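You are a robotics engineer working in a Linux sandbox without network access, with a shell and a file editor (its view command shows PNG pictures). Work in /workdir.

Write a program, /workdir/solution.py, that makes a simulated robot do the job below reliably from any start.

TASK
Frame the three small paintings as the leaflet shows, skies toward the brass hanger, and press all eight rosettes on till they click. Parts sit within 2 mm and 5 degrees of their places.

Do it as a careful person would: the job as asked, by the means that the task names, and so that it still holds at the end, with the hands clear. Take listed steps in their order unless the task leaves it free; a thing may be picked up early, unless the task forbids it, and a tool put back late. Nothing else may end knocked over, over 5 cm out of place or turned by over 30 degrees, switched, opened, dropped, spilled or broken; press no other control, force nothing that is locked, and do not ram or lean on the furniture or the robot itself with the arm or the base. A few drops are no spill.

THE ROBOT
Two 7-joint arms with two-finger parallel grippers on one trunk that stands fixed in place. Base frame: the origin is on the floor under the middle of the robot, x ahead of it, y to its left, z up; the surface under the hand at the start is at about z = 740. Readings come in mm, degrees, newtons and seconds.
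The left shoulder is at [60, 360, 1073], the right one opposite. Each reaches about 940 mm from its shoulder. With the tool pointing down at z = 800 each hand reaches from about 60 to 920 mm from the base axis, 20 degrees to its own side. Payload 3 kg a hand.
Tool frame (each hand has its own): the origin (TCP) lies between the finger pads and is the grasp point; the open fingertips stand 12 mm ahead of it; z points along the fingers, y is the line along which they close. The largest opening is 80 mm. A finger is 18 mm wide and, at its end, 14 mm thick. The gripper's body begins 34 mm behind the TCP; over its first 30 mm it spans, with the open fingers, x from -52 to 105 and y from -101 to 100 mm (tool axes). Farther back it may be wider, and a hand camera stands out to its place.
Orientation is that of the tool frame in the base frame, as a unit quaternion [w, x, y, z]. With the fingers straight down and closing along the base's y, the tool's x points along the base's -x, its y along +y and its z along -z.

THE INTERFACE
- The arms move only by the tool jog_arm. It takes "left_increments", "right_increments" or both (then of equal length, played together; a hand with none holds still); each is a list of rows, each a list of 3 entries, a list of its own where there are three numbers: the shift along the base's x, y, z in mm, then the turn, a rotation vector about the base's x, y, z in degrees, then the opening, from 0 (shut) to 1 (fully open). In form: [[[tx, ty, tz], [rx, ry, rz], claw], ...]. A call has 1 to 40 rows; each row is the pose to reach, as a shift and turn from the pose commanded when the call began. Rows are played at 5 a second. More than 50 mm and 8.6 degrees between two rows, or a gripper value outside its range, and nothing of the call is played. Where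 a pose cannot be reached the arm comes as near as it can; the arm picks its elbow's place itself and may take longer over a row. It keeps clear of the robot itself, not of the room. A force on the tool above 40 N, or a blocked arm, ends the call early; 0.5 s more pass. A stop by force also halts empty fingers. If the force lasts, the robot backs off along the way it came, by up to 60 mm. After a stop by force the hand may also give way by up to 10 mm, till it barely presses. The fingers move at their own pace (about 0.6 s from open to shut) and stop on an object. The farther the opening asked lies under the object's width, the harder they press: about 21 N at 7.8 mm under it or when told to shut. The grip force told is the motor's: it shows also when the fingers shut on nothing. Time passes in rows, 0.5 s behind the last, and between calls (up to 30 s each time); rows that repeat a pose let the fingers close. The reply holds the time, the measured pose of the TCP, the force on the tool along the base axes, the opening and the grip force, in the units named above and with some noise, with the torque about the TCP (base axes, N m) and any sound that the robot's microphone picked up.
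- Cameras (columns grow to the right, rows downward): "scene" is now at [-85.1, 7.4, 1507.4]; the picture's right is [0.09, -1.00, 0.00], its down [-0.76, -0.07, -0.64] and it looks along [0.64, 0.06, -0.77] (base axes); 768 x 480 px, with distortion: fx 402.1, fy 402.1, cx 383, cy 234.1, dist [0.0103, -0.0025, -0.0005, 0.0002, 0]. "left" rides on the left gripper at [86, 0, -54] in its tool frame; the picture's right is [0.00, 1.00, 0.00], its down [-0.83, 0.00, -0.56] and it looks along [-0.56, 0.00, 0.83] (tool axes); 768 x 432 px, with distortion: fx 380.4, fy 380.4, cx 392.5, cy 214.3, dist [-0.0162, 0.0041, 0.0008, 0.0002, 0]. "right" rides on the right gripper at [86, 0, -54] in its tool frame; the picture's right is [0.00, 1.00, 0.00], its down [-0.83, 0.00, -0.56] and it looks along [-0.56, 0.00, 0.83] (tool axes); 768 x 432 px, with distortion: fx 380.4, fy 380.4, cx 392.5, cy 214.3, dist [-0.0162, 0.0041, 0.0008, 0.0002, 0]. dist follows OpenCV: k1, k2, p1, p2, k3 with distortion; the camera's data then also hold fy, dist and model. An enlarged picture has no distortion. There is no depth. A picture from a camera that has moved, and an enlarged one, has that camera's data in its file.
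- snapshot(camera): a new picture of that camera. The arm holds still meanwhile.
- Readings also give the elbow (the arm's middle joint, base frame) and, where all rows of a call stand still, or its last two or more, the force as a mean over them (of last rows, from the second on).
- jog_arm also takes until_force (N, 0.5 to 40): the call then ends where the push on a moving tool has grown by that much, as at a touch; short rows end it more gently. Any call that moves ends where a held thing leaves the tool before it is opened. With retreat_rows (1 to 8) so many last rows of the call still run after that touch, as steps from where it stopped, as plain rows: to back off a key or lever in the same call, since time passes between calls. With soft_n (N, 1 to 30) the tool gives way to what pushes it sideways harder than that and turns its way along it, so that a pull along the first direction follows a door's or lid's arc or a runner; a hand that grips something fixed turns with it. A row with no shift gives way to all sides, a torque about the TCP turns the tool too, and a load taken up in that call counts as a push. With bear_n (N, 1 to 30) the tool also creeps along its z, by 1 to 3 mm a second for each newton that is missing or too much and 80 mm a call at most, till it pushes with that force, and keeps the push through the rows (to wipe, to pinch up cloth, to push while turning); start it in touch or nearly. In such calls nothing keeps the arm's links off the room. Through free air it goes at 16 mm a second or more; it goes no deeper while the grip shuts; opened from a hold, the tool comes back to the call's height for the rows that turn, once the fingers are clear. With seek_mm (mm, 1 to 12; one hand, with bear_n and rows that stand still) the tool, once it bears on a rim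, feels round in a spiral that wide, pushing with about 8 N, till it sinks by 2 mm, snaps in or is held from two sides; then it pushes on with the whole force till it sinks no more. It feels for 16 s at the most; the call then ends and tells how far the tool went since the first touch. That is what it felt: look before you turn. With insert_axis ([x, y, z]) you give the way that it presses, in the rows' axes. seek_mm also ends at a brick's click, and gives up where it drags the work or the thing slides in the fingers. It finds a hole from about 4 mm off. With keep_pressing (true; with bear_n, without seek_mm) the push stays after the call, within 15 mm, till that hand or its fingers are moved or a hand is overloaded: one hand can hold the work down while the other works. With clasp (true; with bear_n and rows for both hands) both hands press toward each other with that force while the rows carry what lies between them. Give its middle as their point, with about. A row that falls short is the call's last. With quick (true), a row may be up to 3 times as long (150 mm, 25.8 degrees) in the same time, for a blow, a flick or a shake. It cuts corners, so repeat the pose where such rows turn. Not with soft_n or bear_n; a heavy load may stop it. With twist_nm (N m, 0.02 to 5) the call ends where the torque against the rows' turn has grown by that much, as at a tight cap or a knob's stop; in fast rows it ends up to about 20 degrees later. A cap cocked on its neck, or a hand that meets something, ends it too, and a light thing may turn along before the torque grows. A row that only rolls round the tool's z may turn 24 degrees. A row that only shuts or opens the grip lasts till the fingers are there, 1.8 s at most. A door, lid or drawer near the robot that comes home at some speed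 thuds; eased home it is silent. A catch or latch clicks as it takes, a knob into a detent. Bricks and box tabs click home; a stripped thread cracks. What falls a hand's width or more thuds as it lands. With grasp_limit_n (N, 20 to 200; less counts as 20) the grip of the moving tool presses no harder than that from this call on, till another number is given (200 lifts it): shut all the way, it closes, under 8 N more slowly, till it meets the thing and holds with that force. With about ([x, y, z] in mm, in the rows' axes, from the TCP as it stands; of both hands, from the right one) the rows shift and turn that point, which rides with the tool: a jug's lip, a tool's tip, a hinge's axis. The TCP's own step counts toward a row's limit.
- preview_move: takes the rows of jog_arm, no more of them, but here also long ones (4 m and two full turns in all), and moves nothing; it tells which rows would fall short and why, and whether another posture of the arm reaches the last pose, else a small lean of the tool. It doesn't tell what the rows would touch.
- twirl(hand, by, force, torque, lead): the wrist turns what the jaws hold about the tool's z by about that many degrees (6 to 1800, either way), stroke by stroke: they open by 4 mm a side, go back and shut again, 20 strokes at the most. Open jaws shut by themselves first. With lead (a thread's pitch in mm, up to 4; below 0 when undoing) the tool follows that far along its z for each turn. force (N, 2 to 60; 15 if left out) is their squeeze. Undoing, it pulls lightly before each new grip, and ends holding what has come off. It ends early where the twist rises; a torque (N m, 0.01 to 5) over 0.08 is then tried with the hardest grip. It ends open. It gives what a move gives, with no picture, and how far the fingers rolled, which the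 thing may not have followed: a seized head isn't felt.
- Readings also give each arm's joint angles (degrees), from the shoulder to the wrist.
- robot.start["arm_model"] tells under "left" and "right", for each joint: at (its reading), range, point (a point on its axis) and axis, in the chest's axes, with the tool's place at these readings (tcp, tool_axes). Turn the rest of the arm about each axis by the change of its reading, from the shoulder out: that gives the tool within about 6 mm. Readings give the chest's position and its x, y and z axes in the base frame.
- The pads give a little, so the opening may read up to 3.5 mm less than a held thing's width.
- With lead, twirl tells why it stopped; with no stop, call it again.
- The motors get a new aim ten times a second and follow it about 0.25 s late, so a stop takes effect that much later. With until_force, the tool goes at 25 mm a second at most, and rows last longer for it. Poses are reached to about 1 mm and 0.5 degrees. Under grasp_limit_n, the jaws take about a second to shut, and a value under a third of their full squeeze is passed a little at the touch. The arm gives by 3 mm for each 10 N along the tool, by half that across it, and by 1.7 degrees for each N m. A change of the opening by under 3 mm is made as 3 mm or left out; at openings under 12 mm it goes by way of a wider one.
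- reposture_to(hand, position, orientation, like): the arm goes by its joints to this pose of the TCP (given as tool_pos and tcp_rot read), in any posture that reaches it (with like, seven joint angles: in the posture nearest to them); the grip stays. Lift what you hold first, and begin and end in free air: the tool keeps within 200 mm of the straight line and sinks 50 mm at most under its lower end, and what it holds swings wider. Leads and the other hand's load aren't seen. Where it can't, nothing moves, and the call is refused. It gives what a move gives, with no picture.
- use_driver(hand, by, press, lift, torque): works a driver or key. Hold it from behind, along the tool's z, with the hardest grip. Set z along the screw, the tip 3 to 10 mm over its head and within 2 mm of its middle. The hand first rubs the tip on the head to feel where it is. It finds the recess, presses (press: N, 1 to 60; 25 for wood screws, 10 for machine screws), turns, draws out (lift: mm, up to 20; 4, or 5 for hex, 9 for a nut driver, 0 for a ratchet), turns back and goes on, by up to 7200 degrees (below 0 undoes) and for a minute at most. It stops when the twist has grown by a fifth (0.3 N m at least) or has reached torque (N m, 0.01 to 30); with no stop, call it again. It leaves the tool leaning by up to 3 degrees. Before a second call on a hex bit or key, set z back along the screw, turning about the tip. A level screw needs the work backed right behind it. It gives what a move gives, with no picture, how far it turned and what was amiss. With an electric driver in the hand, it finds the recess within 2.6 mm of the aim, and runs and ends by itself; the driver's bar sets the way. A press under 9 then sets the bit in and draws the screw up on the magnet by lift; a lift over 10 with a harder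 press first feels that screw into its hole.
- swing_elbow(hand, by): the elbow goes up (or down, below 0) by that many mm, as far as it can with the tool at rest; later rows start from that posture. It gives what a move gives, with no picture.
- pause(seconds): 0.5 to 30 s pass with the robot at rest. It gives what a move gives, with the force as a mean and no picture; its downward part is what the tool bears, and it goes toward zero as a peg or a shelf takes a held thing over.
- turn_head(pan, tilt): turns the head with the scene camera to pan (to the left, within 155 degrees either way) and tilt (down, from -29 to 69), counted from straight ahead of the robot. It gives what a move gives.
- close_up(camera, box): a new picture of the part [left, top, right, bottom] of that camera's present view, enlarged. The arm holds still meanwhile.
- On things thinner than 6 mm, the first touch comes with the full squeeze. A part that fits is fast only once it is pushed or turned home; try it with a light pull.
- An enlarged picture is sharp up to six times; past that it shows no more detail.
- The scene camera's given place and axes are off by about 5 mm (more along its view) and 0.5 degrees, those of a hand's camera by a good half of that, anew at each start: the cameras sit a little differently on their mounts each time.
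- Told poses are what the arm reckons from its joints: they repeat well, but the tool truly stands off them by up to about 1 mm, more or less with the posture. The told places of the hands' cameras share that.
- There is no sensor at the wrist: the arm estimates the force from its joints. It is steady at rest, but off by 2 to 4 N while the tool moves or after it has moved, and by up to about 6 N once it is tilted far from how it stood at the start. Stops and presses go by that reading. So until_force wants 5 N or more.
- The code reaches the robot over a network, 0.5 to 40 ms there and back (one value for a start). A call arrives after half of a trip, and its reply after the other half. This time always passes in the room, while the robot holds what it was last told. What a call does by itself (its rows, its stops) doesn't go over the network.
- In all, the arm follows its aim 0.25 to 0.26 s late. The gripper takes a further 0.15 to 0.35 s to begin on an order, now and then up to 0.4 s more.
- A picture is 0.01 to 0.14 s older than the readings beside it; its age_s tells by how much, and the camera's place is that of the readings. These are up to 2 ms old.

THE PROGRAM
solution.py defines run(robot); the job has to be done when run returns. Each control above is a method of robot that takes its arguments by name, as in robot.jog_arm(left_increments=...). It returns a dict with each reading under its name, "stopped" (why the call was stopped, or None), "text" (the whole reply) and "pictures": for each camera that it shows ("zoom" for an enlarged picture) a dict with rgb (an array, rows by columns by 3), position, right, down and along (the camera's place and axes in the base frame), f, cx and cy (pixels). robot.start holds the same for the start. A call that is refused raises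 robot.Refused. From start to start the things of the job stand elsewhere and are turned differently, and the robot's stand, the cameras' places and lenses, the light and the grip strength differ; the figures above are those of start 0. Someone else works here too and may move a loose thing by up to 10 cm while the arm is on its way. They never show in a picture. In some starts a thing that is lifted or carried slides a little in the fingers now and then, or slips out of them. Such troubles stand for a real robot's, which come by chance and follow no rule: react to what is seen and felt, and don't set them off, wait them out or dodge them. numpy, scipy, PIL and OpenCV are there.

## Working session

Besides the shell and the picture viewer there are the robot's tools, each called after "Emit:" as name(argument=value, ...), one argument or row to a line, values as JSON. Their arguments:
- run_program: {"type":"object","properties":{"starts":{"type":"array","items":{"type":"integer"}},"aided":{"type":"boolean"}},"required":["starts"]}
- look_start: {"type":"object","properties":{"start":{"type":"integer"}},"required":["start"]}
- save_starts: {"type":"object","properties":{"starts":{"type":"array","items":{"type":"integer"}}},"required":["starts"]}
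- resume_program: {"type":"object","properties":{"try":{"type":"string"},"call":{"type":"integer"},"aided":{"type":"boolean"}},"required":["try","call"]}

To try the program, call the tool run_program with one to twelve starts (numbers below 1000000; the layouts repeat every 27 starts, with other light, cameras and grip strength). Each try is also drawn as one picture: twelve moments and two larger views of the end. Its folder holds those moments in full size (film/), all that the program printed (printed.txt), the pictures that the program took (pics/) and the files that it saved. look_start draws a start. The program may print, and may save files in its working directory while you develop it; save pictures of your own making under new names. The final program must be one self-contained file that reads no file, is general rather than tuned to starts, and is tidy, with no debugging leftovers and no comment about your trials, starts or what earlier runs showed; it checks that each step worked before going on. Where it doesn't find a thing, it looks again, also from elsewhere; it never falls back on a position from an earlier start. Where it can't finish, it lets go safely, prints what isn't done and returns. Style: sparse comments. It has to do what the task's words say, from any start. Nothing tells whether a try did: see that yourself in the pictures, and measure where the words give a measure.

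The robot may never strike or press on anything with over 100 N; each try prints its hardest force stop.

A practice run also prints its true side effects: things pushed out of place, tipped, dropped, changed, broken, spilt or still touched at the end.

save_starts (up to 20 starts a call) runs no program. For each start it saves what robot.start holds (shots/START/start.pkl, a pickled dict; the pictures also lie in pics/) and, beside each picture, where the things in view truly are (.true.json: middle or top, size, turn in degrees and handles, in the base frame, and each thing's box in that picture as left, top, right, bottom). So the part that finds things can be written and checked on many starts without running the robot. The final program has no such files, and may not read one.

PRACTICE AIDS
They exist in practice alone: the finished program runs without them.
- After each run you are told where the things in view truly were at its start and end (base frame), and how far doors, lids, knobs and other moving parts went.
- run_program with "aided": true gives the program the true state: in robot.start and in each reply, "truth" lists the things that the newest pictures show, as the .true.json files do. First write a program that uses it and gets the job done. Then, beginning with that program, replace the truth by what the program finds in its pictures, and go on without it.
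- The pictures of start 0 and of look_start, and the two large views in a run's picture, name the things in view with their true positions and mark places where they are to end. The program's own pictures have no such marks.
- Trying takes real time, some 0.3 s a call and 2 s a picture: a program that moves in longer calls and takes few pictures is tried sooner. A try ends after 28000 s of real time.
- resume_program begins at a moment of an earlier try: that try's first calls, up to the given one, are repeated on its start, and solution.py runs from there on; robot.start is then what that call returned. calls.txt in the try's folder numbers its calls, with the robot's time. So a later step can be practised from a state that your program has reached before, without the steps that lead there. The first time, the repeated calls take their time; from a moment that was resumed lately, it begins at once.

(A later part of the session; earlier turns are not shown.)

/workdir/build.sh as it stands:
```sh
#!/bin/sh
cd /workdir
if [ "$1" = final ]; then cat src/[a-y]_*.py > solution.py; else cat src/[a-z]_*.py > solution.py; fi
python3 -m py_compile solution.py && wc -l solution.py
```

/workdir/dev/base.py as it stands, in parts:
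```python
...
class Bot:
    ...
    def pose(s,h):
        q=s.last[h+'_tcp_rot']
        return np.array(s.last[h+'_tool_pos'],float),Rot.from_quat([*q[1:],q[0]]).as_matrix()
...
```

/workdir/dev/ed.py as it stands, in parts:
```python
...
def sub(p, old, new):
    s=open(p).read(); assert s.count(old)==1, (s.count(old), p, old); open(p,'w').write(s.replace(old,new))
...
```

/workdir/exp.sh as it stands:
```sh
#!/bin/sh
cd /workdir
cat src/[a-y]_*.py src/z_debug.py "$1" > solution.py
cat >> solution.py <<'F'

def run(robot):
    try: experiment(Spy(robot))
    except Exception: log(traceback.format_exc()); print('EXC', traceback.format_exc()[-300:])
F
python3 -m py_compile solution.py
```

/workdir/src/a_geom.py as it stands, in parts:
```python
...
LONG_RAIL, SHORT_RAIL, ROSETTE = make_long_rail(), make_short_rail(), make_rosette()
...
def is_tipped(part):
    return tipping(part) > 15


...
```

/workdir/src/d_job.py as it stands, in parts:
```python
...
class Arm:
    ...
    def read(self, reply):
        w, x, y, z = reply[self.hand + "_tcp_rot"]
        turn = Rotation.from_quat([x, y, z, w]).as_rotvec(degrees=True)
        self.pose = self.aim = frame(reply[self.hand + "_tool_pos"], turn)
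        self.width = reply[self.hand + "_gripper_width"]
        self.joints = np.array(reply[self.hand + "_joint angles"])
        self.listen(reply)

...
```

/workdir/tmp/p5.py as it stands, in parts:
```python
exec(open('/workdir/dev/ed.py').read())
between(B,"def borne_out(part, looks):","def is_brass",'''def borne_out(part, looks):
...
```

```bash
cd /workdir && cat src/c_plan.py
```

```text
# ---------------------------------------------------------------- planning

Grasp = namedtuple("Grasp", "cost hand pose opening grip")
Plan = namedtuple("Plan", "cost act part grasp slot goal", defaults=[None] * 5)
Hold = namedtuple("Hold", "size tips spots period")
NO_PLAN = Plan(np.inf)

PITCHES = (0, 10, -10, 18, -18, 25, -25, 33, -33, 40, -40, 47, -47)
# Ways to lower the open fingers: spare opening, sideways shift, room around them, cost.
ENTRIES = ((16, 0, 4, 0), (11, 0, 2.5, 0.3), (7, 0, 1.5, 0.8), (9, 2.5, 1, 1.2), (9, -2.5, 1, 1.2),
           (4, 0, 0.5, 2), (8, 2.8, 0, 3), (8, -2.8, 0, 3))
RELEASE = 4.0


class Terrain:
    """The height of whatever stands on the table, in half millimetre cells."""

    LOW = np.array([180, -720])

    def __init__(self, things):
        solids = [apply(pose, corners(solid)) for shape, pose in things for solid in shape.solids]
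        self.blocks = [(cv2.convexHull(self.cells(spots)), float(spots[:, 2].max())) for spots in solids]
        self.leaflets = [inv(pose) for shape, pose in things if shape is LEAFLET_BULK]
        self.maps = {}

    def cells(self, spots):
        return np.int32(2 * (spots[:, :2] - self.LOW) + 0.5).clip(0, (1999, 3199))

    def heights(self, room):
        """The height map with every thing widened by some room."""
        if room not in self.maps:
            self.maps[room] = heights = np.full((3200, 2000), TABLE, np.float32)
            for outline, top in sorted(self.blocks, key=lambda block: block[1]):
                cv2.fillConvexPoly(heights, outline, top)
                cv2.polylines(heights, [outline], True, top, max(1, int(4 * room)))
        return self.maps[room]

    def gaps(self, pose, points, room=0):
        spots = apply(pose, points)
        x, y = self.cells(spots).T
        heights = self.heights(room)[y, x]
        for leaflet in self.leaflets:
            x, y, z = apply(leaflet, spots).T
            hollow = (np.abs(np.abs(y) - room - 205) < 9) & (x - 0.589 * z > 12 + 1.2 * room)
            heights[hollow] = TABLE + 4
        return spots[:, 2] - heights

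    def clearance(self, pose, points, room=0):
        return self.gaps(pose, points, room).min()

    def bears(self, part):
        """Whether a part could lie here: not sunk into anything, and not in mid-air."""
        core = skin(part.shape.bulk * (0.7, 0.7, 0.5), 3, 1)
        rim = np.vstack([part.shape.hull, part.shape.edges[:, :3]])
        return np.median(self.gaps(part.pose, core)) > 0 and self.clearance(part.pose, rim, 3) < 6


def skin(solid, step, face):
    """Points on one z face of a box (0 low, 1 high), and up its two x faces."""
    xs, ys, zs = (np.linspace(a, b, 1 + int(np.ceil((b - a) / step))) for a, b in solid.T)
    return np.array([*itertools.product(xs, ys, [solid[face, 2]]),
                     *itertools.product(xs[[0, -1]], ys, zs[::2])])


@lru_cache(maxsize=None)
def finger_points(opening):
    return np.vstack([skin(solid, 3.5, 1) for solid in make_fingers(opening - 1.2).solids])


@lru_cache(maxsize=None)
def gripper_points(opening):
    body = [box(26, 103, (-110, -33)), box((-53, -26), 19, (-80, -42)), box((70, 107), 17, (-82, -35)),
            box(42, (-96, 0), (-150, -109))]
    wrist = [ring(0, 0, z, 50)[:, :3] for z in range(-300, -100, 24)]
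    return np.vstack([finger_points(opening), *(skin(solid, 7, 1) for solid in body), *wrist])


def shoulder(hand):
    return np.array([60, 360 * SIDE[hand], 1073])


def inward(hand, pose):
    """The level direction from a pose toward the hand's shoulder."""
    way = (shoulder(hand) - pose[:3, 3]) * (1, 1, 0)
    return way / norm(way)


def wrist_twist(hand, pose):
    """How far the last joint stands from the middle of its range, and the yaw of that middle."""
    x, y, _ = pose[:3, 3] - shoulder(hand)
    middle = np.degrees(np.arctan2(y, x)) - 45 * SIDE[hand]
    return wrap(yaw_of(pose) - middle), middle


def strain(hand, pose):
    """How awkward a tool pose is for an arm; infinite when out of reach."""
    axis = pose[:3, 2]
    back = shoulder(hand) - (pose[:3, 3] - 207 * axis)
    aside = back - (back @ axis) * axis
    reach = norm(back - 88 * aside / norm(aside))
    twist = abs(wrist_twist(hand, pose)[0])
    across = -SIDE[hand] * pose[1, 3]
    if not 150 < reach < 714.4 or twist > 150 or across > 330:
        return np.inf
    forearm = np.arcsin(back[2] / norm(back)) + np.arccos((reach ** 2 + 47600) / (786 * reach)) + 0.21
    bend = np.degrees(np.arctan2(-axis[2], -axis @ inward(hand, pose)) % (2 * np.pi) - forearm)
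    return (max(0, reach - 674.4) / 12 + max(0, twist - 80) / 40 + max(0, across - 60) / 200
            + (max(0, -5 - bend) / 8) ** 2)


def vantage(hand, point, height, turn):
    """A tool pose from which the hand's camera sees a point, drawn back until the arm reaches it."""
    above = raised(flat(*point), height) @ DOWN
    pose = above @ flat(yaw=-wrist_twist(hand, above)[1] - turn * SIDE[hand]) @ flat(0.6 * (height - 75))
    return min((frame(back * inward(hand, above)) @ pose for back in range(0, 300, 15)),
               key=lambda pose: max(strain(hand, pose), 2.5))


def grips(kind):
    """Tool poses in a part's frame, each with its cost."""
    for spot, pitch, tip in itertools.product(kind.spots, PITCHES, kind.tips):
        height = tip + 12 * np.cos(np.radians(pitch)) + 9 * abs(np.sin(np.radians(pitch)))
        cost = (spot / 45) ** 2 + abs(spot) / 60 + (pitch / 16) ** 2 + abs(pitch) / 12 + 0.5 * kind.tips.index(tip)
        for flip in (0, 180) if kind.period == 360 else (0,):
            yield cost, flat(spot, 0, height, flip) @ frame(turn=(0, pitch, 0)) @ DOWN


def twins(thing):
    """The poses in which a part looks the same."""
    return [thing.pose @ flat(yaw=yaw) for yaw in range(0, 360, 18 if thing.shape is ROSETTE else thing.shape.period)]


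def grasps(part, terrain, hands, dislike):
    """For each hand and grip, the best way to take a part and nothing else, the cheapest first."""
    found, width = [], part.shape.size[1]
    for hand, (cost, grip) in itertools.product(hands, grips(part.shape)):
        ways = []
        for pose in twins(part):
            effort = strain(hand, pose @ grip)
            if effort == np.inf or terrain.clearance(pose @ grip, finger_points(width - 1), 0.5) < 0.8:
                continue
            for spare, shift, room, extra in ENTRIES:
                tool = pose @ grip @ flat(y=shift)
                if terrain.clearance(tool, gripper_points(width + spare), room) > 0.8:
                    ways.append(Grasp(cost + effort + extra + dislike(hand, tool), hand, tool, width + spare, grip))
                    break
        found += sorted(ways, key=lambda way: way.cost)[:1]
    return sorted(found, key=lambda way: way.cost)


def best_goal(hand, grip, slot, terrain):
    """The cost and pose of the best way to set a held part down at a slot."""
    points = gripper_points(slot.shape.size[1] + RELEASE)
    ways = [(strain(hand, pose @ grip), pose) for pose in twins(slot)]
    for cost, pose in sorted(ways, key=lambda way: way[0]):
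        if cost < np.inf and terrain.clearance(pose @ grip, points) > 0.4:
            return cost, pose
    return np.inf, None


def best_plan(act, part, ways, slots, terrain):
    """The cheapest pair of a grasp and a slot; slots come with a cost of their own."""
    best = NO_PLAN
    for grasp in ways:
        for extra, slot in slots:
            if grasp.cost + extra < best.cost:
                cost, goal = best_goal(grasp.hand, grasp.grip, slot, terrain)
                if grasp.cost + extra + cost < best.cost:
                    best = Plan(grasp.cost + extra + cost, act, part, grasp, slot, goal)
    return best


def cheapest(plans):
    return min(plans, key=lambda plan: plan.cost, default=NO_PLAN)


def tipped_grasps(part, spots, terrain, hands, dislike):
    """Ways to take a tipped part from above: a rail across, a rosette best along the axis it tipped about."""
    kind, ways = part.shape, []
    tips = [tip for tip in (-9.5, -7, -4, -1, 2, 4, 6) if is_tipped(part) or tip < kind.size[2] / 4]
    x, y, _ = part.pose[:3, 2 if kind is ROSETTE else 0]
    for skew in (0, 25, -25, 50, -50, 90) if kind is ROSETTE else (0,):
        pose = flat(*middle(part), np.degrees(np.arctan2(y, x)) + skew)
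        if kind is not ROSETTE:
            pose = pose @ frame(turn=(0, -np.degrees(np.arcsin(part.pose[2, 0])), 0))
        across = apply(inv(pose) @ part.pose, kind.hull)[:, 1]
        hold = Hold((0, max(20, np.ceil(np.ptp(across))), 0), tips, spots, 360)
        pose = pose @ flat(y=(across.min() + across.max()) / 2)
        ways += [way._replace(cost=way.cost + abs(skew) / 4, grip=inv(part.pose) @ pose @ way.grip)
                 for way in grasps(Thing(hold, pose), terrain, hands, dislike)]
    return sorted(ways, key=lambda way: way.cost)


def plan_turn(part, ways, spots, terrain):
    """Set a tipped part on a free spot, turned as far toward upright as the gripper can just over the table."""
    kind, plans = part.shape, []
    for grasp in ways[:16]:
        lying = inv(flat(*middle(part), yaw_of(grasp.pose))) @ part.pose
        pitch, roll = np.degrees(np.arctan2(lying[:2, 2], lying[2, 2]))
        turn = (0, -np.clip(pitch, -57, 57), 0) if kind is ROSETTE else (np.clip(roll, -15, 15), 0, 0)
        points = np.vstack([gripper_points(32), apply(inv(grasp.grip), kind.hull)])
        for cost, pose in ((cost, pose) for cost, spot in spots[:10] for pose in twins(spot)):
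            goal = pose @ frame(turn=turn) @ lying
            goal = raised(goal, 2 - terrain.clearance(goal @ grasp.grip, points, 4))
            cost += grasp.cost + strain(grasp.hand, goal @ grasp.grip) + (lowest(Thing(kind, goal)) - TABLE) / 5
            plans.append(Plan(cost, "set_aside", part, grasp, None, goal))
    return cheapest(plans)


def plan_roll(part, terrain, hands, dislike):
    """Push a rail that lies on its side back onto its foot, with the shut fingers."""
    kind, pose = part.shape, flat(*middle(part)[:2], TABLE, heading(part))
    side = -np.sign(pose[:3, 1] @ part.pose[:3, 2])
    stroke = frame(pose[:3, :3] @ (0, 38 * side, 7))
    landing = skin(box(kind.size[0] / 2, (-8 * side, 30 * side), 0), 4, 0)
    if middle(part)[2] > TABLE + 15 or terrain.clearance(pose, landing) < -1:
        return NO_PLAN
    plans = []
    for hand, (cost, grip) in itertools.product(hands, grips(Hold(None, (19.5,), kind.spots[:3], 360))):
        tool = pose @ flat(y=-27 * side) @ grip
        if min(terrain.clearance(end, gripper_points(0), 10) for end in (tool, stroke @ tool)) > 0.8:
            cost += max(strain(hand, end) for end in (tool, stroke @ tool)) + dislike(hand, tool)
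            plans.append(Plan(cost, "roll", part, Grasp(cost, hand, tool, 0, None), None, stroke))
    return cheapest(plans)


def swing(pose, kind, grip):
    """Tool poses that lay a rail down from standing on end; it turns in the fingers that hold its other end."""
    end = flat(kind.size[0] / 2)
    start = frame(turn=(0, -72, 0)) @ end @ flat(yaw=180 * (grip[0, 3] < 0)) @ grip
    joint = apply(start, (0, 0, 7))
    lean = np.degrees(np.arctan2(start[0, 2], -start[2, 2]))
    fall = np.degrees(np.arctan2(joint[2], joint[0]) - np.arcsin(11 / norm(joint)))
    return [pose @ inv(end) @ frame(apply(frame(turn=(0, share * fall, 0)), joint), (0, share * lean, 0))
            @ frame(-joint) @ start for share in np.linspace(0, 1, 13)]


def plan_flip(part, ways, spots, terrain):
    """Turn a rail that lies on its back end over end."""
    plans = []
    ways = [grasp for grasp in ways if swing(SAME, part.shape, grasp.grip)[0][2, 2] < -0.3]
    for grasp, (cost, spot) in itertools.product(ways[:8], spots):
        for pose in twins(spot):
            tools = swing(pose, part.shape, grasp.grip)[::3]
            effort = max(strain(grasp.hand, tool) for tool in tools)
            if effort < np.inf and all(terrain.clearance(tool, gripper_points(32), 8) > 2 for tool in tools):
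                plans.append(Plan(grasp.cost + cost + effort, "flip", part, grasp, None, pose))
    return cheapest(plans)


def touches(part, hands, dislike):
    """Ways to set the shut fingertips, or one of the open ones, on top of a part; the cheapest first."""
    kind, ways = part.shape, []
    poises = [(0, lean, lean / 8, box(9, 14, (11, 12))) for lean in range(0, 56, 7)]
    poises += [(80, lean, lean / 8 + abs(x) / 3 + abs(y) / 2 - 16, box((x, x), (y, y), (12, 12)))
               for lean in (0, 4) for x in (0, 5, -5) for y in (37, -37, 43, -43)]
    for hand, bearing, (opening, lean, cost, tip) in itertools.product(hands, range(-45, 46, 15), poises):
        back = apply(flat(yaw=bearing), inward(hand, part.pose))
        tilt = frame(turn=lean * np.cross((0, 0, 1), back)) @ flat(yaw=wrist_twist(hand, part.pose)[1])
        for spin, spot in itertools.product(range(-140, 141, 14), {0, *kind.spots[-2:]}):
            tool = tilt @ flat(yaw=spin) @ DOWN
            ends = apply(tool, corners(tip))
            touch = apply(part.pose, (spot, 0, kind.size[2] / 2)) + (0, 0, middle(part)[2] - lowest(part))
            touch -= (3 * back + (0, 0, 2)) * (kind is ROSETTE)      # behind the knob
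            tool[:3, 3] = touch - np.average(ends, 0, np.exp(-ends[:, 2]))
            effort = cost + abs(bearing) / 40 + strain(hand, tool)
            if effort < np.inf:
                ways.append(Grasp(effort + dislike(hand, tool), hand, tool, opening, None))
    return sorted(ways, key=lambda way: way.cost)


def plan_drag(part, terrain, hands, dislike):
    """Slide a part that cannot be gripped, toward the robot if there is room."""
    sole = skin(part.shape.bulk * (0.9, 0.9, 1), 5, 0)
    sunk = min(0, terrain.clearance(part.pose, sole)) - 1
    pulls = sorted(itertools.product((90, 60, 35, 15), range(-175, 176, 25)), key=lambda p: abs(p[1]) - p[0])
    for room, way in itertools.product((10, 5, 2), touches(part, hands, dislike)):
        fingers = gripper_points(way.opening)
        if terrain.clearance(way.pose, fingers, room) > 3:
            for length, bearing in pulls:
                shift = apply(flat(yaw=bearing), length * inward(way.hand, way.pose))
                steps = [frame(share * shift) for share in np.linspace(1, 0.2, 9)]
                if strain(way.hand, steps[0] @ way.pose) < np.inf and on_table(steps[0] @ part.pose) and all(
                        terrain.clearance(step @ part.pose, sole, room / 2) > sunk
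                        and terrain.clearance(step @ way.pose, fingers, room) > 3 for step in steps):
                    return Plan(12 + way.cost, "drag", part, way, None, steps[:1])
    return NO_PLAN


def plan_nudge(part, seat, hands, dislike):
    """Slide a painting that has fallen nearly into its pocket the rest of the way, and jiggle it."""
    if np.abs(rim_miss(seat, part)).max() > 8:
        return NO_PLAN
    tool = flat(*middle(part), wrap(yaw_of(seat), 180)) @ flat(z=12 + part.shape.size[2] / 2) @ DOWN
    jiggles = ((0, 0, 0), (1, 1, 1), (-1, 1, -1), (-1, -1, 1), (1, -1, -1), (0, 0, 0))
    slides = [seat @ flat(4 * x, 4 * y, 0, 3 * yaw) @ inv(level(part.pose, seat[2, 3])) for x, y, yaw in jiggles]
    ways = [Grasp(strain(hand, tool) + 2 * dislike(hand, tool), hand, tool, 0, None) for hand in hands]
    return cheapest(Plan(way.cost - 4, "nudge", part, way, None, slides) for way in ways)


def in_the_way(seat, part):
    margin = 16 if part.shape is ROSETTE else 6
    return (seat.shape in RAILS or not lies_flat(part)) and overlap(seat, part, margin)


def on_table(pose):
    return 340 < pose[0, 3] < 950 and -470 < pose[1, 3] < 560


def between(hand, a, b, step, turn_step=6.0):
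    """Poses along the straight line from a to b, turning the way that the wrist allows."""
    yaws = [sum(wrist_twist(hand, pose)) for pose in (a, b)]
    rests = [flat(yaw=-yaw) @ pose for yaw, pose in zip(yaws, (a, b))]
    lean = turn_of(rests[1] @ inv(rests[0]))
    shift = b[:3, 3] - a[:3, 3]
    count = int(np.ceil(max(norm(shift) / step, (abs(yaws[1] - yaws[0]) + norm(lean)) / turn_step, 0.5)))
    poses = []
    for t in np.arange(1, count + 1) / count:
        poses.append(flat(yaw=yaws[0] + t * (yaws[1] - yaws[0])) @ frame(turn=t * lean) @ rests[0])
        poses[-1][:3, 3] = a[:3, 3] + t * shift
    return poses


def route(hand, a, b, points, terrain):
    """Poses from above a to above b that keep the points clear of the terrain."""
    def lift(pose):
        way = min(gap(pose, end)[0] for end in (a, b))
        return max(0, 9 - terrain.clearance(pose, points, 2.5 if way < 50 else 10))

    routes = []
    pulls = [(0, 0), (-130, 0), (-100, 90 * SIDE[hand])]
    for pull_a, pull_b in itertools.product(pulls, repeat=2):
        stops = [a, flat(*pull_a) @ a, flat(*pull_b) @ b, b]
        poses = [a] + [pose for pair in zip(stops, stops[1:]) if gap(*pair) > (0.1, 0.1)
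                       for pose in between(hand, *pair, 22)]
        lifts = maximum_filter1d([lift(pose) for pose in poses], 5)
        poses = [raised(pose, lift) for pose, lift in zip(poses, lifts)]
        unreachable = any(strain(hand, pose) == np.inf for pose in poses[1:-1])
        routes.append((lifts.max() + 0.25 * (norm(pull_a) + norm(pull_b)) + 200 * unreachable, poses))
        if routes[0][0] < 65:
            break
    return min(routes, key=lambda entry: entry[0])[1]
```

```bash
cd /workdir && sed -n 322,420p src/d_job.py; cat src/a_geom.py
```

```text
        self.loose.append(self.examined[-1])
        return True

    # -- getting ready

    def find_board(self):
        for view in itertools.chain([self.table_view()], self.overviews()):
            fits = [locate_one(view, Thing(BOARD, pose), (14, 14, 15, 0.5, 0.5, 6))
                    for pose, _ in TopView(view).matches((130, 255), [PINE], range(-90, 90, 6), 4)]
            pose, support = max(fits, key=lambda fit: fit[1], default=(None, 0))
            if support > 0.5:
                self.board = level(pose)
                return
        raise Setback("the backing board was not found")

    def find_leaflet(self):
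        """Note where the leaflet stands, and read the order of the paintings from it."""
        self.park()
        behind = flat(*self.board[:3, 3], wrap(yaw_of(self.board), 180))
        picture = self.scene_picture(apply(behind, corners(box((120, 420), 310, (0, 270)))))
        for view in itertools.chain([View(picture, self.scene_error)], self.overviews()):
            fits = [locate_one(view, Thing(LEAFLET, behind @ flat(x, y)), (35, 45, 3, 0.5, 1, 9))
                    for x in (160, 215) for y in (-70, 0, 70)]
            pose, support = max(fits, key=lambda fit: fit[1])
            if support > 0.45:
                self.leaflet = level(pose)
                return read_leaflet(view, pose)
        raise Setback("the leaflet was not found")

    def calibrate_hand(self, arm):
        """Look at the board from three sides to learn how the hand's camera is mounted."""
        self.park(but=arm)
        sightings, terrain = [], self.terrain()
        for turn in (75, 0, -75):
            view = arm.look_from(vantage(arm.hand, self.board[:3, 3], 160, turn), terrain)
            seen, support = locate_one(view, Thing(BOARD, self.board), (25, 25, 14, 0.6, 0.6, 2), arm.fingers())
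            if support > 0.6:
                sightings.append((view, seen))
        if len(sightings) < 2:
            raise Setback(f"the {arm.hand} camera did not find the board")
        board, arm.error = calibrate(sightings, self.board, (30, 30, 3), (2.5, 2.5, 5, 0.3, 0.3, 0.3))
        return board

    def calibrate_head(self):
        view = self.table_view()
        seen, support = locate_one(view, Thing(BOARD, self.board), (25, 25, 15, 0.5, 0.5, 2))
        if support < 0.5:
            raise Setback("the head camera did not find the board")
        _, self.scene_error = calibrate([(view, seen)], self.board, (0.01,) * 3, (4, 4, 9, 0.5, 0.5, 0.5))
        self.board = self.board @ flat(yaw=hanger_turn(view, seen))

    def prepare(self):
        self.find_board()
        self.find_leaflet()
        self.board = level(np.mean([self.calibrate_hand(arm) for arm in self.arms.values()], axis=0))
        self.calibrate_head()
        self.slots = [Thing(kind, flat(0, y, 6)) for kind, y in zip(self.find_leaflet(), (75, 0, -75))]
        self.slots += [Thing(LONG_RAIL, flat(x, 0, 9, 90)) for x in (50, -50)]
        self.slots += [Thing(SHORT_RAIL, flat(0, y, 9)) for _, y in PINS[::2]]
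        self.slots += [Thing(ROSETTE, flat(x, y, 27)) for x, y in PINS]

    # -- choosing the next move

    def dislike(self, hand, pose):
        """Extra cost of a grasp that was tried before or that needs a long turn of the wrist."""
        turn = abs(sum(wrist_twist(hand, pose)) - sum(wrist_twist(hand, self.arms[hand].pose)))
        return turn / 400 + 1.5 * sum(np.all(np.less(gap(pose, other), 9)) for other in self.tried)

    def free_spots(self, kind, terrain):
        """Clear places on the table, with costs that are low where both hands reach well."""
        rails = self.on_board(slot for slot in self.slots if slot.shape in RAILS)
        sole = skin(kind.bulk, 10, 0)
        spots, clear = [], []
        for x, y, yaw in itertools.product(range(355, 790, 25), range(-425, 520, 25), range(0, kind.period, 45)):
            far = sum(max(0, norm((x, y) - shoulder(hand)[:2]) - 720) for hand in SIDE)
            spots.append((far / 25 + norm((x, y) - self.board[:2, 3]) / 300, Thing(kind, flat(x, y, TABLE, yaw))))
        for cost, spot in sorted(spots, key=lambda entry: entry[0]):
            if len(clear) < 60 and terrain.clearance(spot.pose, sole, 21) > -1:
                if not any(overlap(spot, rail, 30) for rail in rails):
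                    clear.append((cost + 2 * (terrain.clearance(spot.pose, sole, 32) < -1), spot))
        return sorted(clear, key=lambda entry: entry[0])

    def plan_aside(self, part, hands=SIDE):
        """Bring a part to lie upright where there is room."""
        kind, terrain = part.shape, self.terrain(part)
        spots, means = self.free_spots(kind, terrain), (terrain, hands, self.dislike)
        plan = NO_PLAN
        if not is_tipped(part):
            plan = best_plan("set_aside", part, grasps(part, *means), spots, terrain)._replace(slot=None)
        elif kind in RAILS and tipping(part) > 135:
            plan = plan_flip(part, tipped_grasps(part, kind.spots[-2:], *means), spots, terrain)
        elif kind in RAILS:
            plan = plan_roll(part, *means)
        if plan.cost == np.inf and not lies_flat(part):
            plan = plan_turn(part, tipped_grasps(part, kind.spots, *means), spots, terrain)
        return plan if plan.cost < (14 if lies_flat(part) else 40) else cheapest([plan, plan_drag(part, *means)])

    def plan_rescue(self, part, hands=SIDE):
        """Nudge a fallen painting home if it is nearly there, else set the part aside."""
"""Assemble the triple picture frame: paintings, long rails, short rails, rosettes.

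Lengths are in mm, angles in degrees, poses are 4x4 matrices in the robot's base frame.
"""
import itertools
import re
from collections import Counter, namedtuple
from contextlib import suppress
from copy import copy
from functools import cached_property, lru_cache

import cv2
import numpy as np
from numpy.linalg import inv, norm
from scipy.ndimage import maximum_filter, maximum_filter1d
from scipy.optimize import least_squares
from scipy.spatial.transform import Rotation

TABLE = 740.0
SIDE = {"left": 1, "right": -1}
SAME = np.eye(4)
DOWN = np.diag([-1.0, 1.0, -1.0, 1.0])

Thing = namedtuple("Thing", "shape pose")


# ---------------------------------------------------------------- poses

def frame(shift=(0, 0, 0), turn=(0, 0, 0)):
    pose = np.eye(4)
    pose[:3, :3] = Rotation.from_rotvec(turn, degrees=True).as_matrix()
    pose[:3, 3] = shift
    return pose


def flat(x=0.0, y=0.0, z=0.0, yaw=0.0):
    c, s = np.cos(np.radians(yaw)), np.sin(np.radians(yaw))
    return np.array([[c, -s, 0, x], [s, c, 0, y], [0, 0, 1, z], [0, 0, 0, 1]])


def raised(pose, by):
    return flat(z=by) @ pose


def apply(pose, points):
    return np.asarray(points) @ pose[:3, :3].T + pose[:3, 3]


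def turn_of(pose):
    return Rotation.from_matrix(pose[:3, :3]).as_rotvec(degrees=True)


def yaw_of(pose):
    return np.degrees(np.arctan2(-pose[0, 1], pose[1, 1]))


def lean_of(pose):
    return np.degrees(np.arccos(np.clip(pose[2, 2], -1, 1)))


def wrap(angle, period=360):
    return (angle + period / 2) % period - period / 2


def gap(a, b):
    """Distance and angle between two poses."""
    return norm(a[:3, 3] - b[:3, 3]), norm(turn_of(inv(a) @ b))


# ---------------------------------------------------------------- shapes

def box(x, y, z):
    """A box from three spans; a single number is a half width."""
    return np.array([(-s, s) if np.isscalar(s) else sorted(s) for s in (x, y, z)], float).T


def corners(solid):
    return np.array(list(itertools.product(*solid.T)))


def patch(x, y, z):
    """A level grid of points over two spans."""
    xs, ys = np.linspace(*box(x, y, 0)[:, :2], 7).T
    return np.stack(np.broadcast_arrays(xs[:, None], ys, z), -1)


def line(a, b):
    a, b = np.array(a, float), np.array(b, float)
    length = norm(b - a)
    count = max(1, round(length / np.clip(length / 12, 1.5, 6)))
    points = a + np.outer((np.arange(count) + 0.5) / count, b - a)
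    return np.hstack([points, np.tile((b - a) / length, (count, 1))])


def ring(x, y, z, radius, count=24, wave=0.0):
    def at(angle):
        r = radius + wave * np.cos(10 * angle)
        return np.c_[x + r * np.cos(angle), y + r * np.sin(angle), np.full(count, z)]
    angle = np.arange(count) * 2 * np.pi / count
    along = at(angle + 0.01) - at(angle - 0.01)
    return np.hstack([at(angle), along / norm(along, axis=1)[:, None]])


def box_edges(solids):
    """Points and directions along the edges of a union of boxes."""
    solids = np.array(solids)
    edges = np.vstack([line(a, b) for solid in solids
                       for a, b in itertools.combinations(corners(solid), 2) if (a != b).sum() == 1])
    edges = np.unique(edges.round(4), axis=0)
    points, along = edges[:, :3], edges[:, 3:]
    filled = 0
    for u, v in itertools.product((-0.05, 0.05), repeat=2):
        probe = (points + 0.01 * along + u * np.roll(along, 1, 1) + v * np.roll(along, 2, 1))[:, None]
        filled = filled + ((probe > solids[:, 0]) & (probe < solids[:, 1])).all(2).any(1)
    return edges[filled % 2 == 1]


def stripes(x0, x1):
    lines = [line((x0, y, 18), (x1, y, 18)) for y in (-9.4, -7.6, 7.6, 9.4)]
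    return lines + [line((x, y - 0.9, 18), (x, y + 0.9, 18)) for x in (x0, x1) for y in (-8.5, 8.5)]


class Shape:
    """Boxes that fill a thing, the edges that show on it, and its upright round posts."""

    def __init__(self, solids, edges=(), posts=()):
        self.solids = np.array(solids).reshape(-1, 2, 3)
        self.edges = np.vstack([np.zeros((0, 6)), *edges])
        self.posts = posts

    def outline(self, eye):
        edges = [self.edges]
        for x, y, radius, z0, z1 in self.posts:
            across = np.array([y - eye[1], eye[0] - x])
            across *= radius / norm(across)
            edges += [line((*foot, z0), (*foot, z1)) for foot in ((x, y) + across, (x, y) - across)]
        return np.vstack(edges)

    def hides(self, points, eye):
        ray = eye - points
        ray = np.where(np.abs(ray) < 1e-6, 1e-6, ray)[:, None]
        a = (self.solids[:, 0] + 0.03 - points[:, None]) / ray
        b = (self.solids[:, 1] - 0.03 - points[:, None]) / ray
        enter, leave = np.minimum(a, b).max(2), np.maximum(a, b).min(2)
        return ((leave > np.maximum(enter, 0)) & (enter < 1)).any(1)


class Kind(Shape):
    """A loose part: x is its length, the fingers close along y, z starts at its foot.

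    bands: its colours along x against the table; tips: fingertip heights over its foot, the
    shallow one first; spots: where along x it can be gripped; period: its symmetry about z.
    """

    def __init__(self, name, size, bands, tips, spots, period, *geometry):
        super().__init__(*geometry)
        self.name, self.size, self.bands = name, np.array(size, float), np.array(bands)
        self.tips, self.spots, self.period = tips, spots, period
        self.bulk = box(size[0] / 2, size[1] / 2, (0, size[2]))
        self.hull = np.vstack([corners(solid) for solid in self.solids])


def make_painting(name, bands):
    solids = [box(41.5, 29, (0, 9))]
    return Kind(name + " painting", (83, 58, 9), bands, (4.2, 1.8), (0, 10, -10, 20, -20, 30, -30),
                360, solids, [box_edges(solids)])


def make_long_rail():
    solids = [box(146.5, 7.5, (0, 6.4)), box(146.5, 12, (6.4, 9))]
    marks = [ring(x, 0, 9, 2.72) for x in (-112.5, -37.5, 37.5, 112.5)]
    for x0, x1 in ((-146.5, -125), (-100, -50), (-25, 25), (50, 100), (125, 146.5)):
        solids.append(box((x0, x1), 12, (9, 18)))
        marks += stripes(max(x0 + 3, -142.8), min(x1 - 3, 142.8))
    spots = (0, 15, -15, 60, -60, 75, -75, 90, -90, 136, -136)
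    return Kind("long rail", (293, 24, 18), [WALNUT], (8.5, 3), spots, 180,
                solids, [box_edges(solids), *marks])


def make_short_rail():
    solids = [box(84, 12, (9, 18))]
    for span in ((-84, -62.5), (-37.5, 37.5), (62.5, 84)):
        solids += [box(span, 12, (6.5, 9)), box(span, 7.7, (0, 6.5))]
    marks = [ring(x, 0, 18, 3.0, 36) for x in (-50, 50)] + stripes(-80.5, 80.5)
    spots = (0, 12, -12, 24, -24, 40, -40, 55, -55, 74, -74)
    return Kind("short rail", (168, 24, 18), [WALNUT], (8.5, 3), spots, 180,
                solids, [box_edges(solids), *marks])


def make_rosette():
    solids = [box(x, y, (0, 8.2)) for x, y in ((9.2, 2), (8.1, 4.7), (6.6, 6.6), (4.7, 8.1), (2, 9.2))]
    solids += [box(5.6, 5.6, (8.2, 10)), box(2.8, 2.8, (10, 12.6))]
    marks = [ring(0, 0, 0, 9.84, 100, 0.4), ring(0, 0, 9.86, 8.58, 80, 0.38), ring(0, 0, 10.6, 4.46, 40),
             ring(0, 0, 0, 2.75, 24)]
    return Kind("rosette", (20, 20, 13.4), [BRASS], (3, 5.5), (0,), 36, solids, marks, [(0, 0, 10, 0.5, 8)])


def make_board():
    solids = [box(62.8, 125, (0, 6))] + [box((42.35 * s, 62.8 * s), 125, (6, 9)) for s in (-1, 1)]
    for span in ((-125, -104.85), (-45.15, -29.85), (29.85, 45.15), (104.85, 125)):
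        solids.append(box(42.35, span, (6, 9)))
    edges = box_edges(solids)
    marks = [edges[edges[:, 2] > 5]] + [ring(x, y, PIN_TOP, 1.25, 8) for x, y in PINS]
    solids += [box((x - 2, x + 2), (y - 2, y + 2), (9, PIN_TOP - 0.5)) for x, y in PINS]
    return Shape(solids, marks, [(x, y, 2.5, 10, PIN_TOP - 2) for x, y in PINS])


def make_cleats():
    solids = [box((62 * s, 82.5 * s), (49 * t, 101 * t), (0, 7.3)) for s in (-1, 1) for t in (-1, 1)]
    solids += [box(36, (124 * s, 144.5 * s), (0, 7.3)) for s in (-1, 1)]
    return Shape(solids + [box((62, 90), 11.5, (0, 7.3))])


def make_fingers(opening):
    solids = []
    for s in (-1, 1):
        inner = opening / 2 + 0.6
        solids += [box(9.5, (s * inner, s * (inner + 14)), (-7, 12)),
                   box(11, (s * (inner + 3), s * (inner + 21)), (-16, -7)),
                   box(12, (s * (inner + 5), s * (inner + 28)), (-34, -16))]
    return Shape(solids)


def on_leaflet(across, up):
    across, up = np.broadcast_arrays(across, up)
    return np.stack([0.5075 * up, across, 3 + 0.8616 * up], -1)


def make_leaflet():
    lines = [((-210, v), (210, v)) for v in (0, 299)] + [((u, 0), (u, 299)) for u in (-210, 210)]
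    lines += [((-201, v), (201, v)) for v in (6.5, 138, 269)]
    lines += [((u, 6.5), (u, 269)) for u in (-201, 100.5, 201)]
    lines += [((u, 138), (u, 269)) for u in (0, -100.5)] + [((-50.5, 6.5), (-50.5, 138))]
    return Shape([], [line(on_leaflet(*a), on_leaflet(*b)) for a, b in lines])


PINS = [(x, y) for y in (112.5, 37.5, -37.5, -112.5) for x in (50, -50)]
PIN_TOP = 34.5

# Colours are log ratios to the table: brightness, red over green, green over blue.
WALNUT, BRASS, PINE = (-0.85, 0.24, 0.06), (-0.5, 0.17, 0.5), (0.0, 0.11, 0.17)
HILL = make_painting("hill", [(-0.3, -0.18, 0.18), (-0.2, -0.18, 0.06), (0.1, -0.15, -0.18)])
FIELD = make_painting("field", [(-0.2, 0.18, 0.53), (-0.15, 0.12, 0.39), (0.15, 0.01, 0.03)])
MOOR = make_painting("moor", [(-0.38, 0.18, -0.22), (-0.2, 0.13, -0.12), (-0.22, 0.05, -0.17)])
PAINTINGS = (HILL, FIELD, MOOR)
LONG_RAIL, SHORT_RAIL, ROSETTE = make_long_rail(), make_short_rail(), make_rosette()
RAILS = (LONG_RAIL, SHORT_RAIL)
BOARD, CLEATS, LEAFLET = make_board(), make_cleats(), make_leaflet()
LEAFLET_CARD = Thing(Shape([box((0, 4), 211, (0, 299))]), frame((0, 0, 3), (0, 30.5, 0)))
LEAFLET_BULK = Shape([box((0.589 * z - 5, 330), 212, (z, z + 6)) for z in range(0, 268, 6)])


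def middle(part):
    return apply(part.pose, (0, 0, part.shape.size[2] / 2))


def heading(part):
    return np.degrees(np.arctan2(part.pose[1, 0], part.pose[0, 0]))


def lowest(part):
    return apply(part.pose, part.shape.hull)[:, 2].min()


def foot_height(part):
    """The height of the highest corner of a part's foot."""
    return apply(part.pose, corners(part.shape.bulk)[::2])[:, 2].max()


def lies_flat(part):
    return foot_height(part) < TABLE + 0.1


def tipping(part):
    """By how much a rosette has tipped over, or a rail about its length."""
    x, y, z = part.pose[2, :3]
    return 0 if part.shape in PAINTINGS else np.degrees(np.arctan2(np.hypot(x * (part.shape is ROSETTE), y), z))


def is_tipped(part):
    return tipping(part) > 15


def same_place(a, b):
    turn = 0 if a.shape is ROSETTE else wrap(heading(a) - heading(b), 180)
    return a.shape is b.shape and norm(middle(a) - middle(b)) < 13 and abs(turn) < 5
```

```bash
cd /workdir && cat dev/ed.py && cat exp/base.py exp/e22.py && python3 - <<'EOF'
exec(open('/workdir/dev/ed.py').read())
sub(C, '''    tips = [tip for tip in (-9.5, -7, -4, -1, 2, 4, 6) if is_tipped(part) or tip < kind.size[2] / 4]
    x, y, _ = part.pose[:3, 2 if kind is ROSETTE else 0]
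    for skew in (0, 25, -25, 50, -50, 90) if kind is ROSETTE else (0,):
''', '''    x, y, z = part.pose[:3, 2 if kind is ROSETTE else 0]
    for skew in (0, 25, -25, 50, -50, 90) if kind is ROSETTE else (0,):
        highest = 9 if is_tipped(part) else kind.size[2] / 4
        if kind is ROSETTE and skew < 90:       # the fingertips must pass its widest place
            highest = max(-6.7 * z, 3 * z)
        tips = [tip for tip in (-9.5, -7, -4, -1, 2, 4, 6) if tip < highest]
''')
EOF
cat exp/base.py exp/e22.py > exp/tmp.py && ./exp.sh exp/tmp.py && python3 -c "import solution"
```

```text
A,B,C,D,Z=['/workdir/src/'+n for n in('a_geom.py','b_vision.py','c_plan.py','d_job.py','z_debug.py')]
def sub(p, old, new):
    s=open(p).read(); assert s.count(old)==1, (s.count(old), p, old); open(p,'w').write(s.replace(old,new))
def between(p,a,b,new):
    s=open(p).read(); i=s.index(a); j=s.index(b,i); open(p,'w').write(s[:i]+new+s[j:])

def resumed(robot, board, leaflet, errors, nplaced):
    robot.start['pictures'] = robot.snapshot(camera='scene')['pictures']
    job = Job(robot)
    job.board = flat(*board); job.leaflet = job.board @ flat(*leaflet)
    for a, e in zip(job.arms.values(), errors): a.error = frame(e[:3], e[3:])
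    job.slots = [Thing(kind, flat(0, y, 6)) for kind, y in zip(PAINTINGS, (75, 0, -75))]
    job.slots += [Thing(LONG_RAIL, flat(x, 0, 9, 90)) for x in (50, -50)]
    job.slots += [Thing(SHORT_RAIL, flat(0, y, 9)) for _, y in PINS[::2]]
    job.slots += [Thing(ROSETTE, flat(x, y, 27)) for x, y in PINS]
    job.placed = job.slots[:nplaced]
    view = job.table_view()
    seen, q = locate(view, [Thing(BOARD, SAME), *job.placed], job.board, (25, 25, 15, .5, .5, 2))
    _, job.scene_error = calibrate([(view, seen)], job.board, (0.01,) * 3, (4, 4, 9, 0.5, 0.5, 0.5))
    return job

def take(job, kind):
    part = min((p for p in job.loose if p.shape is kind and lies_flat(p)), key=lambda p: norm(middle(p)[:2] - (520, 0)))
    plan = job.plan_aside(part)
    arm = job.arms[plan.grasp.hand]
    plan = job.approach(arm, plan); job.pick(arm, plan); job.forget(plan.part)
    return arm

def tidy(job, n=8):
    acts = []
    for k in range(n):
        try:
            job.empty_hands(); job.survey()
            if all(lies_flat(p) for p in job.loose) and not job.missing():
                break
            survey, job.survey = job.survey, lambda: None
            acts.append('%d' % max(tipping(p) for p in job.loose) if not job.missing() else 'missing')
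            try:
                if job.missing(): continue
                plan = job.choose()
                if plan.act in ('fit', None): acts.append('noplan'); break
                acts.append(plan.act)
                job.step()
            finally: job.survey = survey
        except Setback as e:
            log('SETBACK', e); acts.append('!')
    else: acts.append('GAVE UP')
    log('TIDY', acts); print(DBG['n'], ' '.join(acts))
    return acts

def experiment(robot):
    job = resumed(robot, (659.24, 180.93, 740, -0.04), (205.66, -17.09, 0, 0.57), [[0.01, 1.66, -1.82, -0.06, 0.06, 0.03], [0.09, 0.86, 1.0, -0.11, 0.04, 0.21]], 9)
    rng = np.random.default_rng(SEED)
    job.survey()
    for k in range(12):
        try:
            arm = take(job, ROSETTE)
            bay = rng.choice([75, 0, -75])
            x, y = [(rng.choice([-1, 1]) * rng.uniform(33, 39), bay + rng.uniform(-25, 25)), (rng.uniform(-38, 38), bay + rng.choice([-1, 1]) * rng.uniform(20, 26)), (rng.uniform(-38, 38), rng.choice([-1, 1]) * rng.uniform(124, 131)), (rng.choice([-1, 1]) * rng.uniform(61, 67), bay + rng.uniform(-20, 20))][k % 4]
            goal = job.board @ flat(x, y, 45, yaw_of(arm.load().pose))
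            arm.travel(goal @ inv(arm.held.pose), job.terrain())
            log('INJECTED DROP', x, y)
            job.doubt(arm.load()); arm.held = None; arm.set_jaws(40)
        except Setback as e:
            log('SETBACK', e)
        if tidy(job)[-1:] in (['GAVE UP'], ['noplan']): break
SEED = 5
```

Emit:
resume_program(
  try="030_start34",
  call=341,
  aided=true,
)

```text
start 34: the program ran to its end; ended at 2553 s after 993 calls; force stops 0; side effects: none; picture: runs/034_start34/film.png
truly, at the start (base frame, mm): small hill painting middle [389.0, -65.0, 744.0], turned -109.0 degrees; small field painting middle [495.0, -188.0, 744.0], turned -158.0 degrees; small moor painting middle [488.0, 158.0, 744.0], turned -124.0 degrees; long frame rail middle [543.0, 407.0, 749.0], turned 100.0 degrees; long frame rail middle [613.0, 510.0, 749.0], turned -90.0 degrees; short frame rail middle [737.0, 358.0, 749.0], turned 2.0 degrees; short frame rail middle [804.0, 448.0, 749.0], turned 1.0 degrees; short frame rail middle [726.0, 524.0, 749.0], turned -21.0 degrees; short frame rail middle [798.0, 632.0, 749.0], turned -174.0 degrees; brass rosette middle [624.0, -44.0, 747.0], turned 110.0 degrees; brass rosette middle [615.0, -132.0, 747.0], turned 36.0 degrees; brass rosette middle [815.0, 49.0, 747.0], turned 117.0 degrees; brass rosette middle [652.0, -198.0, 747.0], turned 124.0 degrees; brass rosette middle [559.0, 38.0, 747.0], turned 114.0 degrees; brass rosette middle [836.0, -133.0, 747.0], turned -177.0 degrees; brass rosette middle [602.0, 16.0, 747.0], turned -143.0 degrees
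truly, at the end (base frame, mm): small hill painting middle [659.0, 256.0, 750.0], turned -90.0 degrees; small field painting middle [659.0, 180.0, 750.0], turned -90.0 degrees; small moor painting middle [659.0, 105.0, 750.0], turned -90.0 degrees; long frame rail middle [609.0, 180.0, 758.0], turned 90.0 degrees; long frame rail middle [710.0, 180.0, 758.0], turned -90.0 degrees; short frame rail middle [659.0, 67.0, 758.0], turned 0.0 degrees; short frame rail middle [659.0, 217.0, 758.0], turned 0.0 degrees; short frame rail middle [660.0, 143.0, 758.0], turned 0.0 degrees; short frame rail middle [659.0, 293.0, 758.0], turned -180.0 degrees; brass rosette middle [624.0, -44.0, 747.0], turned 110.0 degrees; brass rosette middle [615.0, -132.0, 747.0], turned 36.0 degrees; brass rosette middle [815.0, 49.0, 747.0], turned 117.0 degrees; brass rosette middle [652.0, -198.0, 747.0], turned 124.0 degrees; brass rosette middle [528.0, 97.0, 747.0], turned -148.0 degrees; brass rosette middle [836.0, -133.0, 747.0], turned -177.0 degrees; brass rosette middle [528.0, 175.0, 747.0], turned -54.0 degrees
102 144 set_aside 87 set_aside
153 0 set_aside
200 0 set_aside
293 155 set_aside 86 set_aside
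383 144 set_aside 86 set_aside !
475 144 set_aside 90 set_aside
572 144 set_aside 87 set_aside
697 144 set_aside ! 144 set_aside 90 set_aside
749 0 set_aside
845 145 set_aside 86 set_aside
895 0 set_aside
993 160 set_aside 87 set_aside
```

```bash
cd /workdir && grep -n -B6 -A1 SETBACK runs/034_start34/log.txt | cut -c1-220 | tail -40; ./build.sh && cat src/z_debug.py | head -60
```

```text
534-  #362 jog_ r n2 [-0.35 -0.4  -0.05] {'until_force': 8} -> [530.2, 52.9, 776.2] w 36.1 F [-2.3, -0.5, 2.1] t 1277.0 
535-    fit239 approach rosette q 0.90 d [-0.13  0.85  0.48 -0.05 -1.17  0.11] at [524.75  56.23 750.18  -0.65] truth [531.0, 51.0, 750.0] yaw 54.0 tilt 87 z [736.0, 763.0]
536-approach SET_ASIDE rosette at [529.85  52.6  749.67  55.01] tip 87 foot 20.1 -> [527.29  51.97] cost 3.0 right tool [529.14  53.01 756.05 145.26] open 36 grip [-0.51  7.04 76.98] (11.6s)
537-  #364 jog_ r n7 [ -0.71   0.4  -20.  ] {'until_force': 7} -> [529.0, 52.9, 756.0] w 36.1 F [-1.4, -1.2, 0.3] t 1279.0 
538-  #365 jog_ r n3 [-0.14 -0.11 -0.05]  -> [529.0, 52.9, 756.0] w 18.7 F [-1.1, -1.5, 0.9] t 1280.2 
539-  #366 jog_ r n3 [ 0.  0. 12.]  -> [529.0, 52.8, 768.7] w 0.0 F [-1.2, -2.1, 0.0] t 1281.4 stopped in row 3 (right hand): the held thing left the tool; the commanded pose is now the measured one
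540:SETBACK the rosette slipped out of the fingers
541-  #367 paus r n1 0  -> [529.0, 52.8, 768.7] w 0.0 F [-1.2, -2.0, 0.1] t 1282.9 
--
902-  #606 jog_ l n2 [-0.03 -0.1  -5.83] {'until_force': 8} -> [752.3, 127.9, 782.5] w 29.5 F [0.0, 0.6, 0.0] t 1798.6 
903-    fit409 approach rosette q 0.95 d [ 1.08  0.56 -0.68  1.17  0.38 -0.01] at [752.6  127.02 753.02 126.01] truth [750.0, 125.0, 747.0] yaw 141.0 tilt 145 z [734.0, 760.0]
904-approach SET_ASIDE rosette at [748.88 125.65 746.67 -54.14] tip 144 foot 18.0 -> [530.55  94.  ] cost 28.2 left tool [753.23 126.39 762.67 -54.41] open 29 grip [ -0.05  -7.1  143.63] (17.2s)
905-  #608 jog_ l n7 [  1.06  -1.61 -20.  ] {'until_force': 7} -> [752.7, 127.0, 762.3] w 29.5 F [-0.3, -1.1, 2.7] t 1800.7 
906-  #609 jog_ l n3 [-0.53  0.61 -0.37]  -> [754.3, 127.2, 766.6] w 10.1 F [2.8, 0.8, 7.1] t 1801.8 
907-  #610 jog_ l n3 [ 0.  0. 12.]  -> [752.0, 126.6, 773.3] w 0.0 F [0.5, 0.1, 0.3] t 1802.7 stopped in row 3 (left hand): the held thing left the tool; the commanded pose is now the measured one
908:SETBACK the rosette slipped out of the fingers
909-  #611 paus r n1 0  -> [350.0, -649.5, 999.8] w 79.9 F [0.5, 0.7, 0.6] t 1804.2 
1876 solution.py


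# ======== debug ========
import time, traceback, sys, os, pickle
np.set_printoptions(precision=2, suppress=True, linewidth=220)
LOG = open('log.txt', 'w')
DBG = dict(truth=[], n=0, pic=0, img=0)
def log(*a):
    print(*a, file=LOG, flush=True)
def p6(T): return np.r_[T[:3, 3], turn_of(T)]
def true_near(name, pos):
    c = [t for t in DBG['truth'] if name.split()[0] in t['name']]
    if not c: return ''
    t = min(c, key=lambda t: norm(np.array(t['centre'][:2]) - pos[:2]))
    return 'truth %s yaw %s tilt %s z %s' % (t['centre'], t['yaw'], t['tilt'], t['foot_top_z'])
class Spy:
    def __init__(s, robot): s.r = robot; s.start = robot.start; s.Refused = robot.Refused
    def __getattr__(s, name):
        def call(**kw):
            DBG['n'] += 1
            r = getattr(s.r, name)(**kw)
            if r.get('truth'):
                DBG['truth'] = r['truth']
                pickle.dump((DBG['n'], r['truth']), TRUTHLOG); TRUTHLOG.flush()
            extra = [l[:230] for l in r['text'].split('\n') if not l.startswith(('left', 'right', 'chest', 'head', 'time', 'stop'))]
            if name in ('snapshot', 'close_up'):
                DBG['last_pic'] = DBG['n']
                return r
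            h = kw.get('hand') or ('left' if 'left_increments' in kw else 'right')
            opts = {k: v for k, v in kw.items() if not k.endswith('increments') and name == 'jog_arm'}
            rows = kw.get(h + '_increments', [[0, 0, 0]])
            log('  #%d %s %s n%d' % (DBG['n'], name[:4], h[0], len(rows)), np.array(rows[-1][0]), opts or '', '->', r[h + '_tool_pos'], 'w', r[h + '_gripper_width'], 'F', r[h + '_force'], 't', r['time'], r['stopped'] or '', *extra)
            return r
        return call
_locate = locate
def locate(view, group, pose, spread, blockers=()):
    out, q = _locate(view, group, pose, spread, blockers)
    caller = [f.name for f in traceback.extract_stack()[-5:-1] if f.name not in ('locate_one', '<listcomp>', 'relocate')][-1]
    if caller not in ('find_parts', 'locate_fallen', 'borne_out'):
        name = getattr(group[0].shape, 'name', 'board' if group[0].shape is BOARD else 'leaflet')
        at = out @ group[0].pose
        DBG['img'] += 1
        log('    fit%d %s %s q %.2f d' % (DBG['img'], caller, name, q), p6(inv(pose) @ out), 'at', np.r_[at[:3, 3], yaw_of(at)], true_near(name, at[:3, 3]) if caller in ('inspect', 'looks_seated', 'approach') else '')
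        if name != 'leaflet':
            im = np.ascontiguousarray((np.clip(view.rgb / 255, 0, 1) ** .75 * 255).astype('u1')[:, :, ::-1])
            P, D = visible_edges(view, group, out, blockers)
            for u, v in view.project(P, out): im[int(round(v)), int(round(u))] = (0, 255, 0)
            cv2.imwrite('fit%03d.jpg' % DBG['img'], im, [1, 88])
            pickle.dump(dict(call=DBG['last_pic'], told=view.told, cam=view.pose, lens=view.lens, name=name, pose=pose, spread=spread, out=out), FITLOG); FITLOG.flush()
    return out, q
FITLOG = open('fits.pkl', 'wb'); TRUTHLOG = open('truth.pkl', 'wb')
def spy(cls, name, show=None):
    f = getattr(cls, name)
    def g(s, *a, **k):
        t0 = time.time(); r = f(s, *a, **k)
        if show: log(name, show(s, r, *a), '(%.1fs)' % (time.time() - t0))
        return r
    setattr(cls, name, g)
def show_part(p):
    return '%s at %s tip %.0f foot %.1f' % (p.shape.name, np.r_[middle(p), heading(p)], tipping(p), foot_height(p) - TABLE)
```

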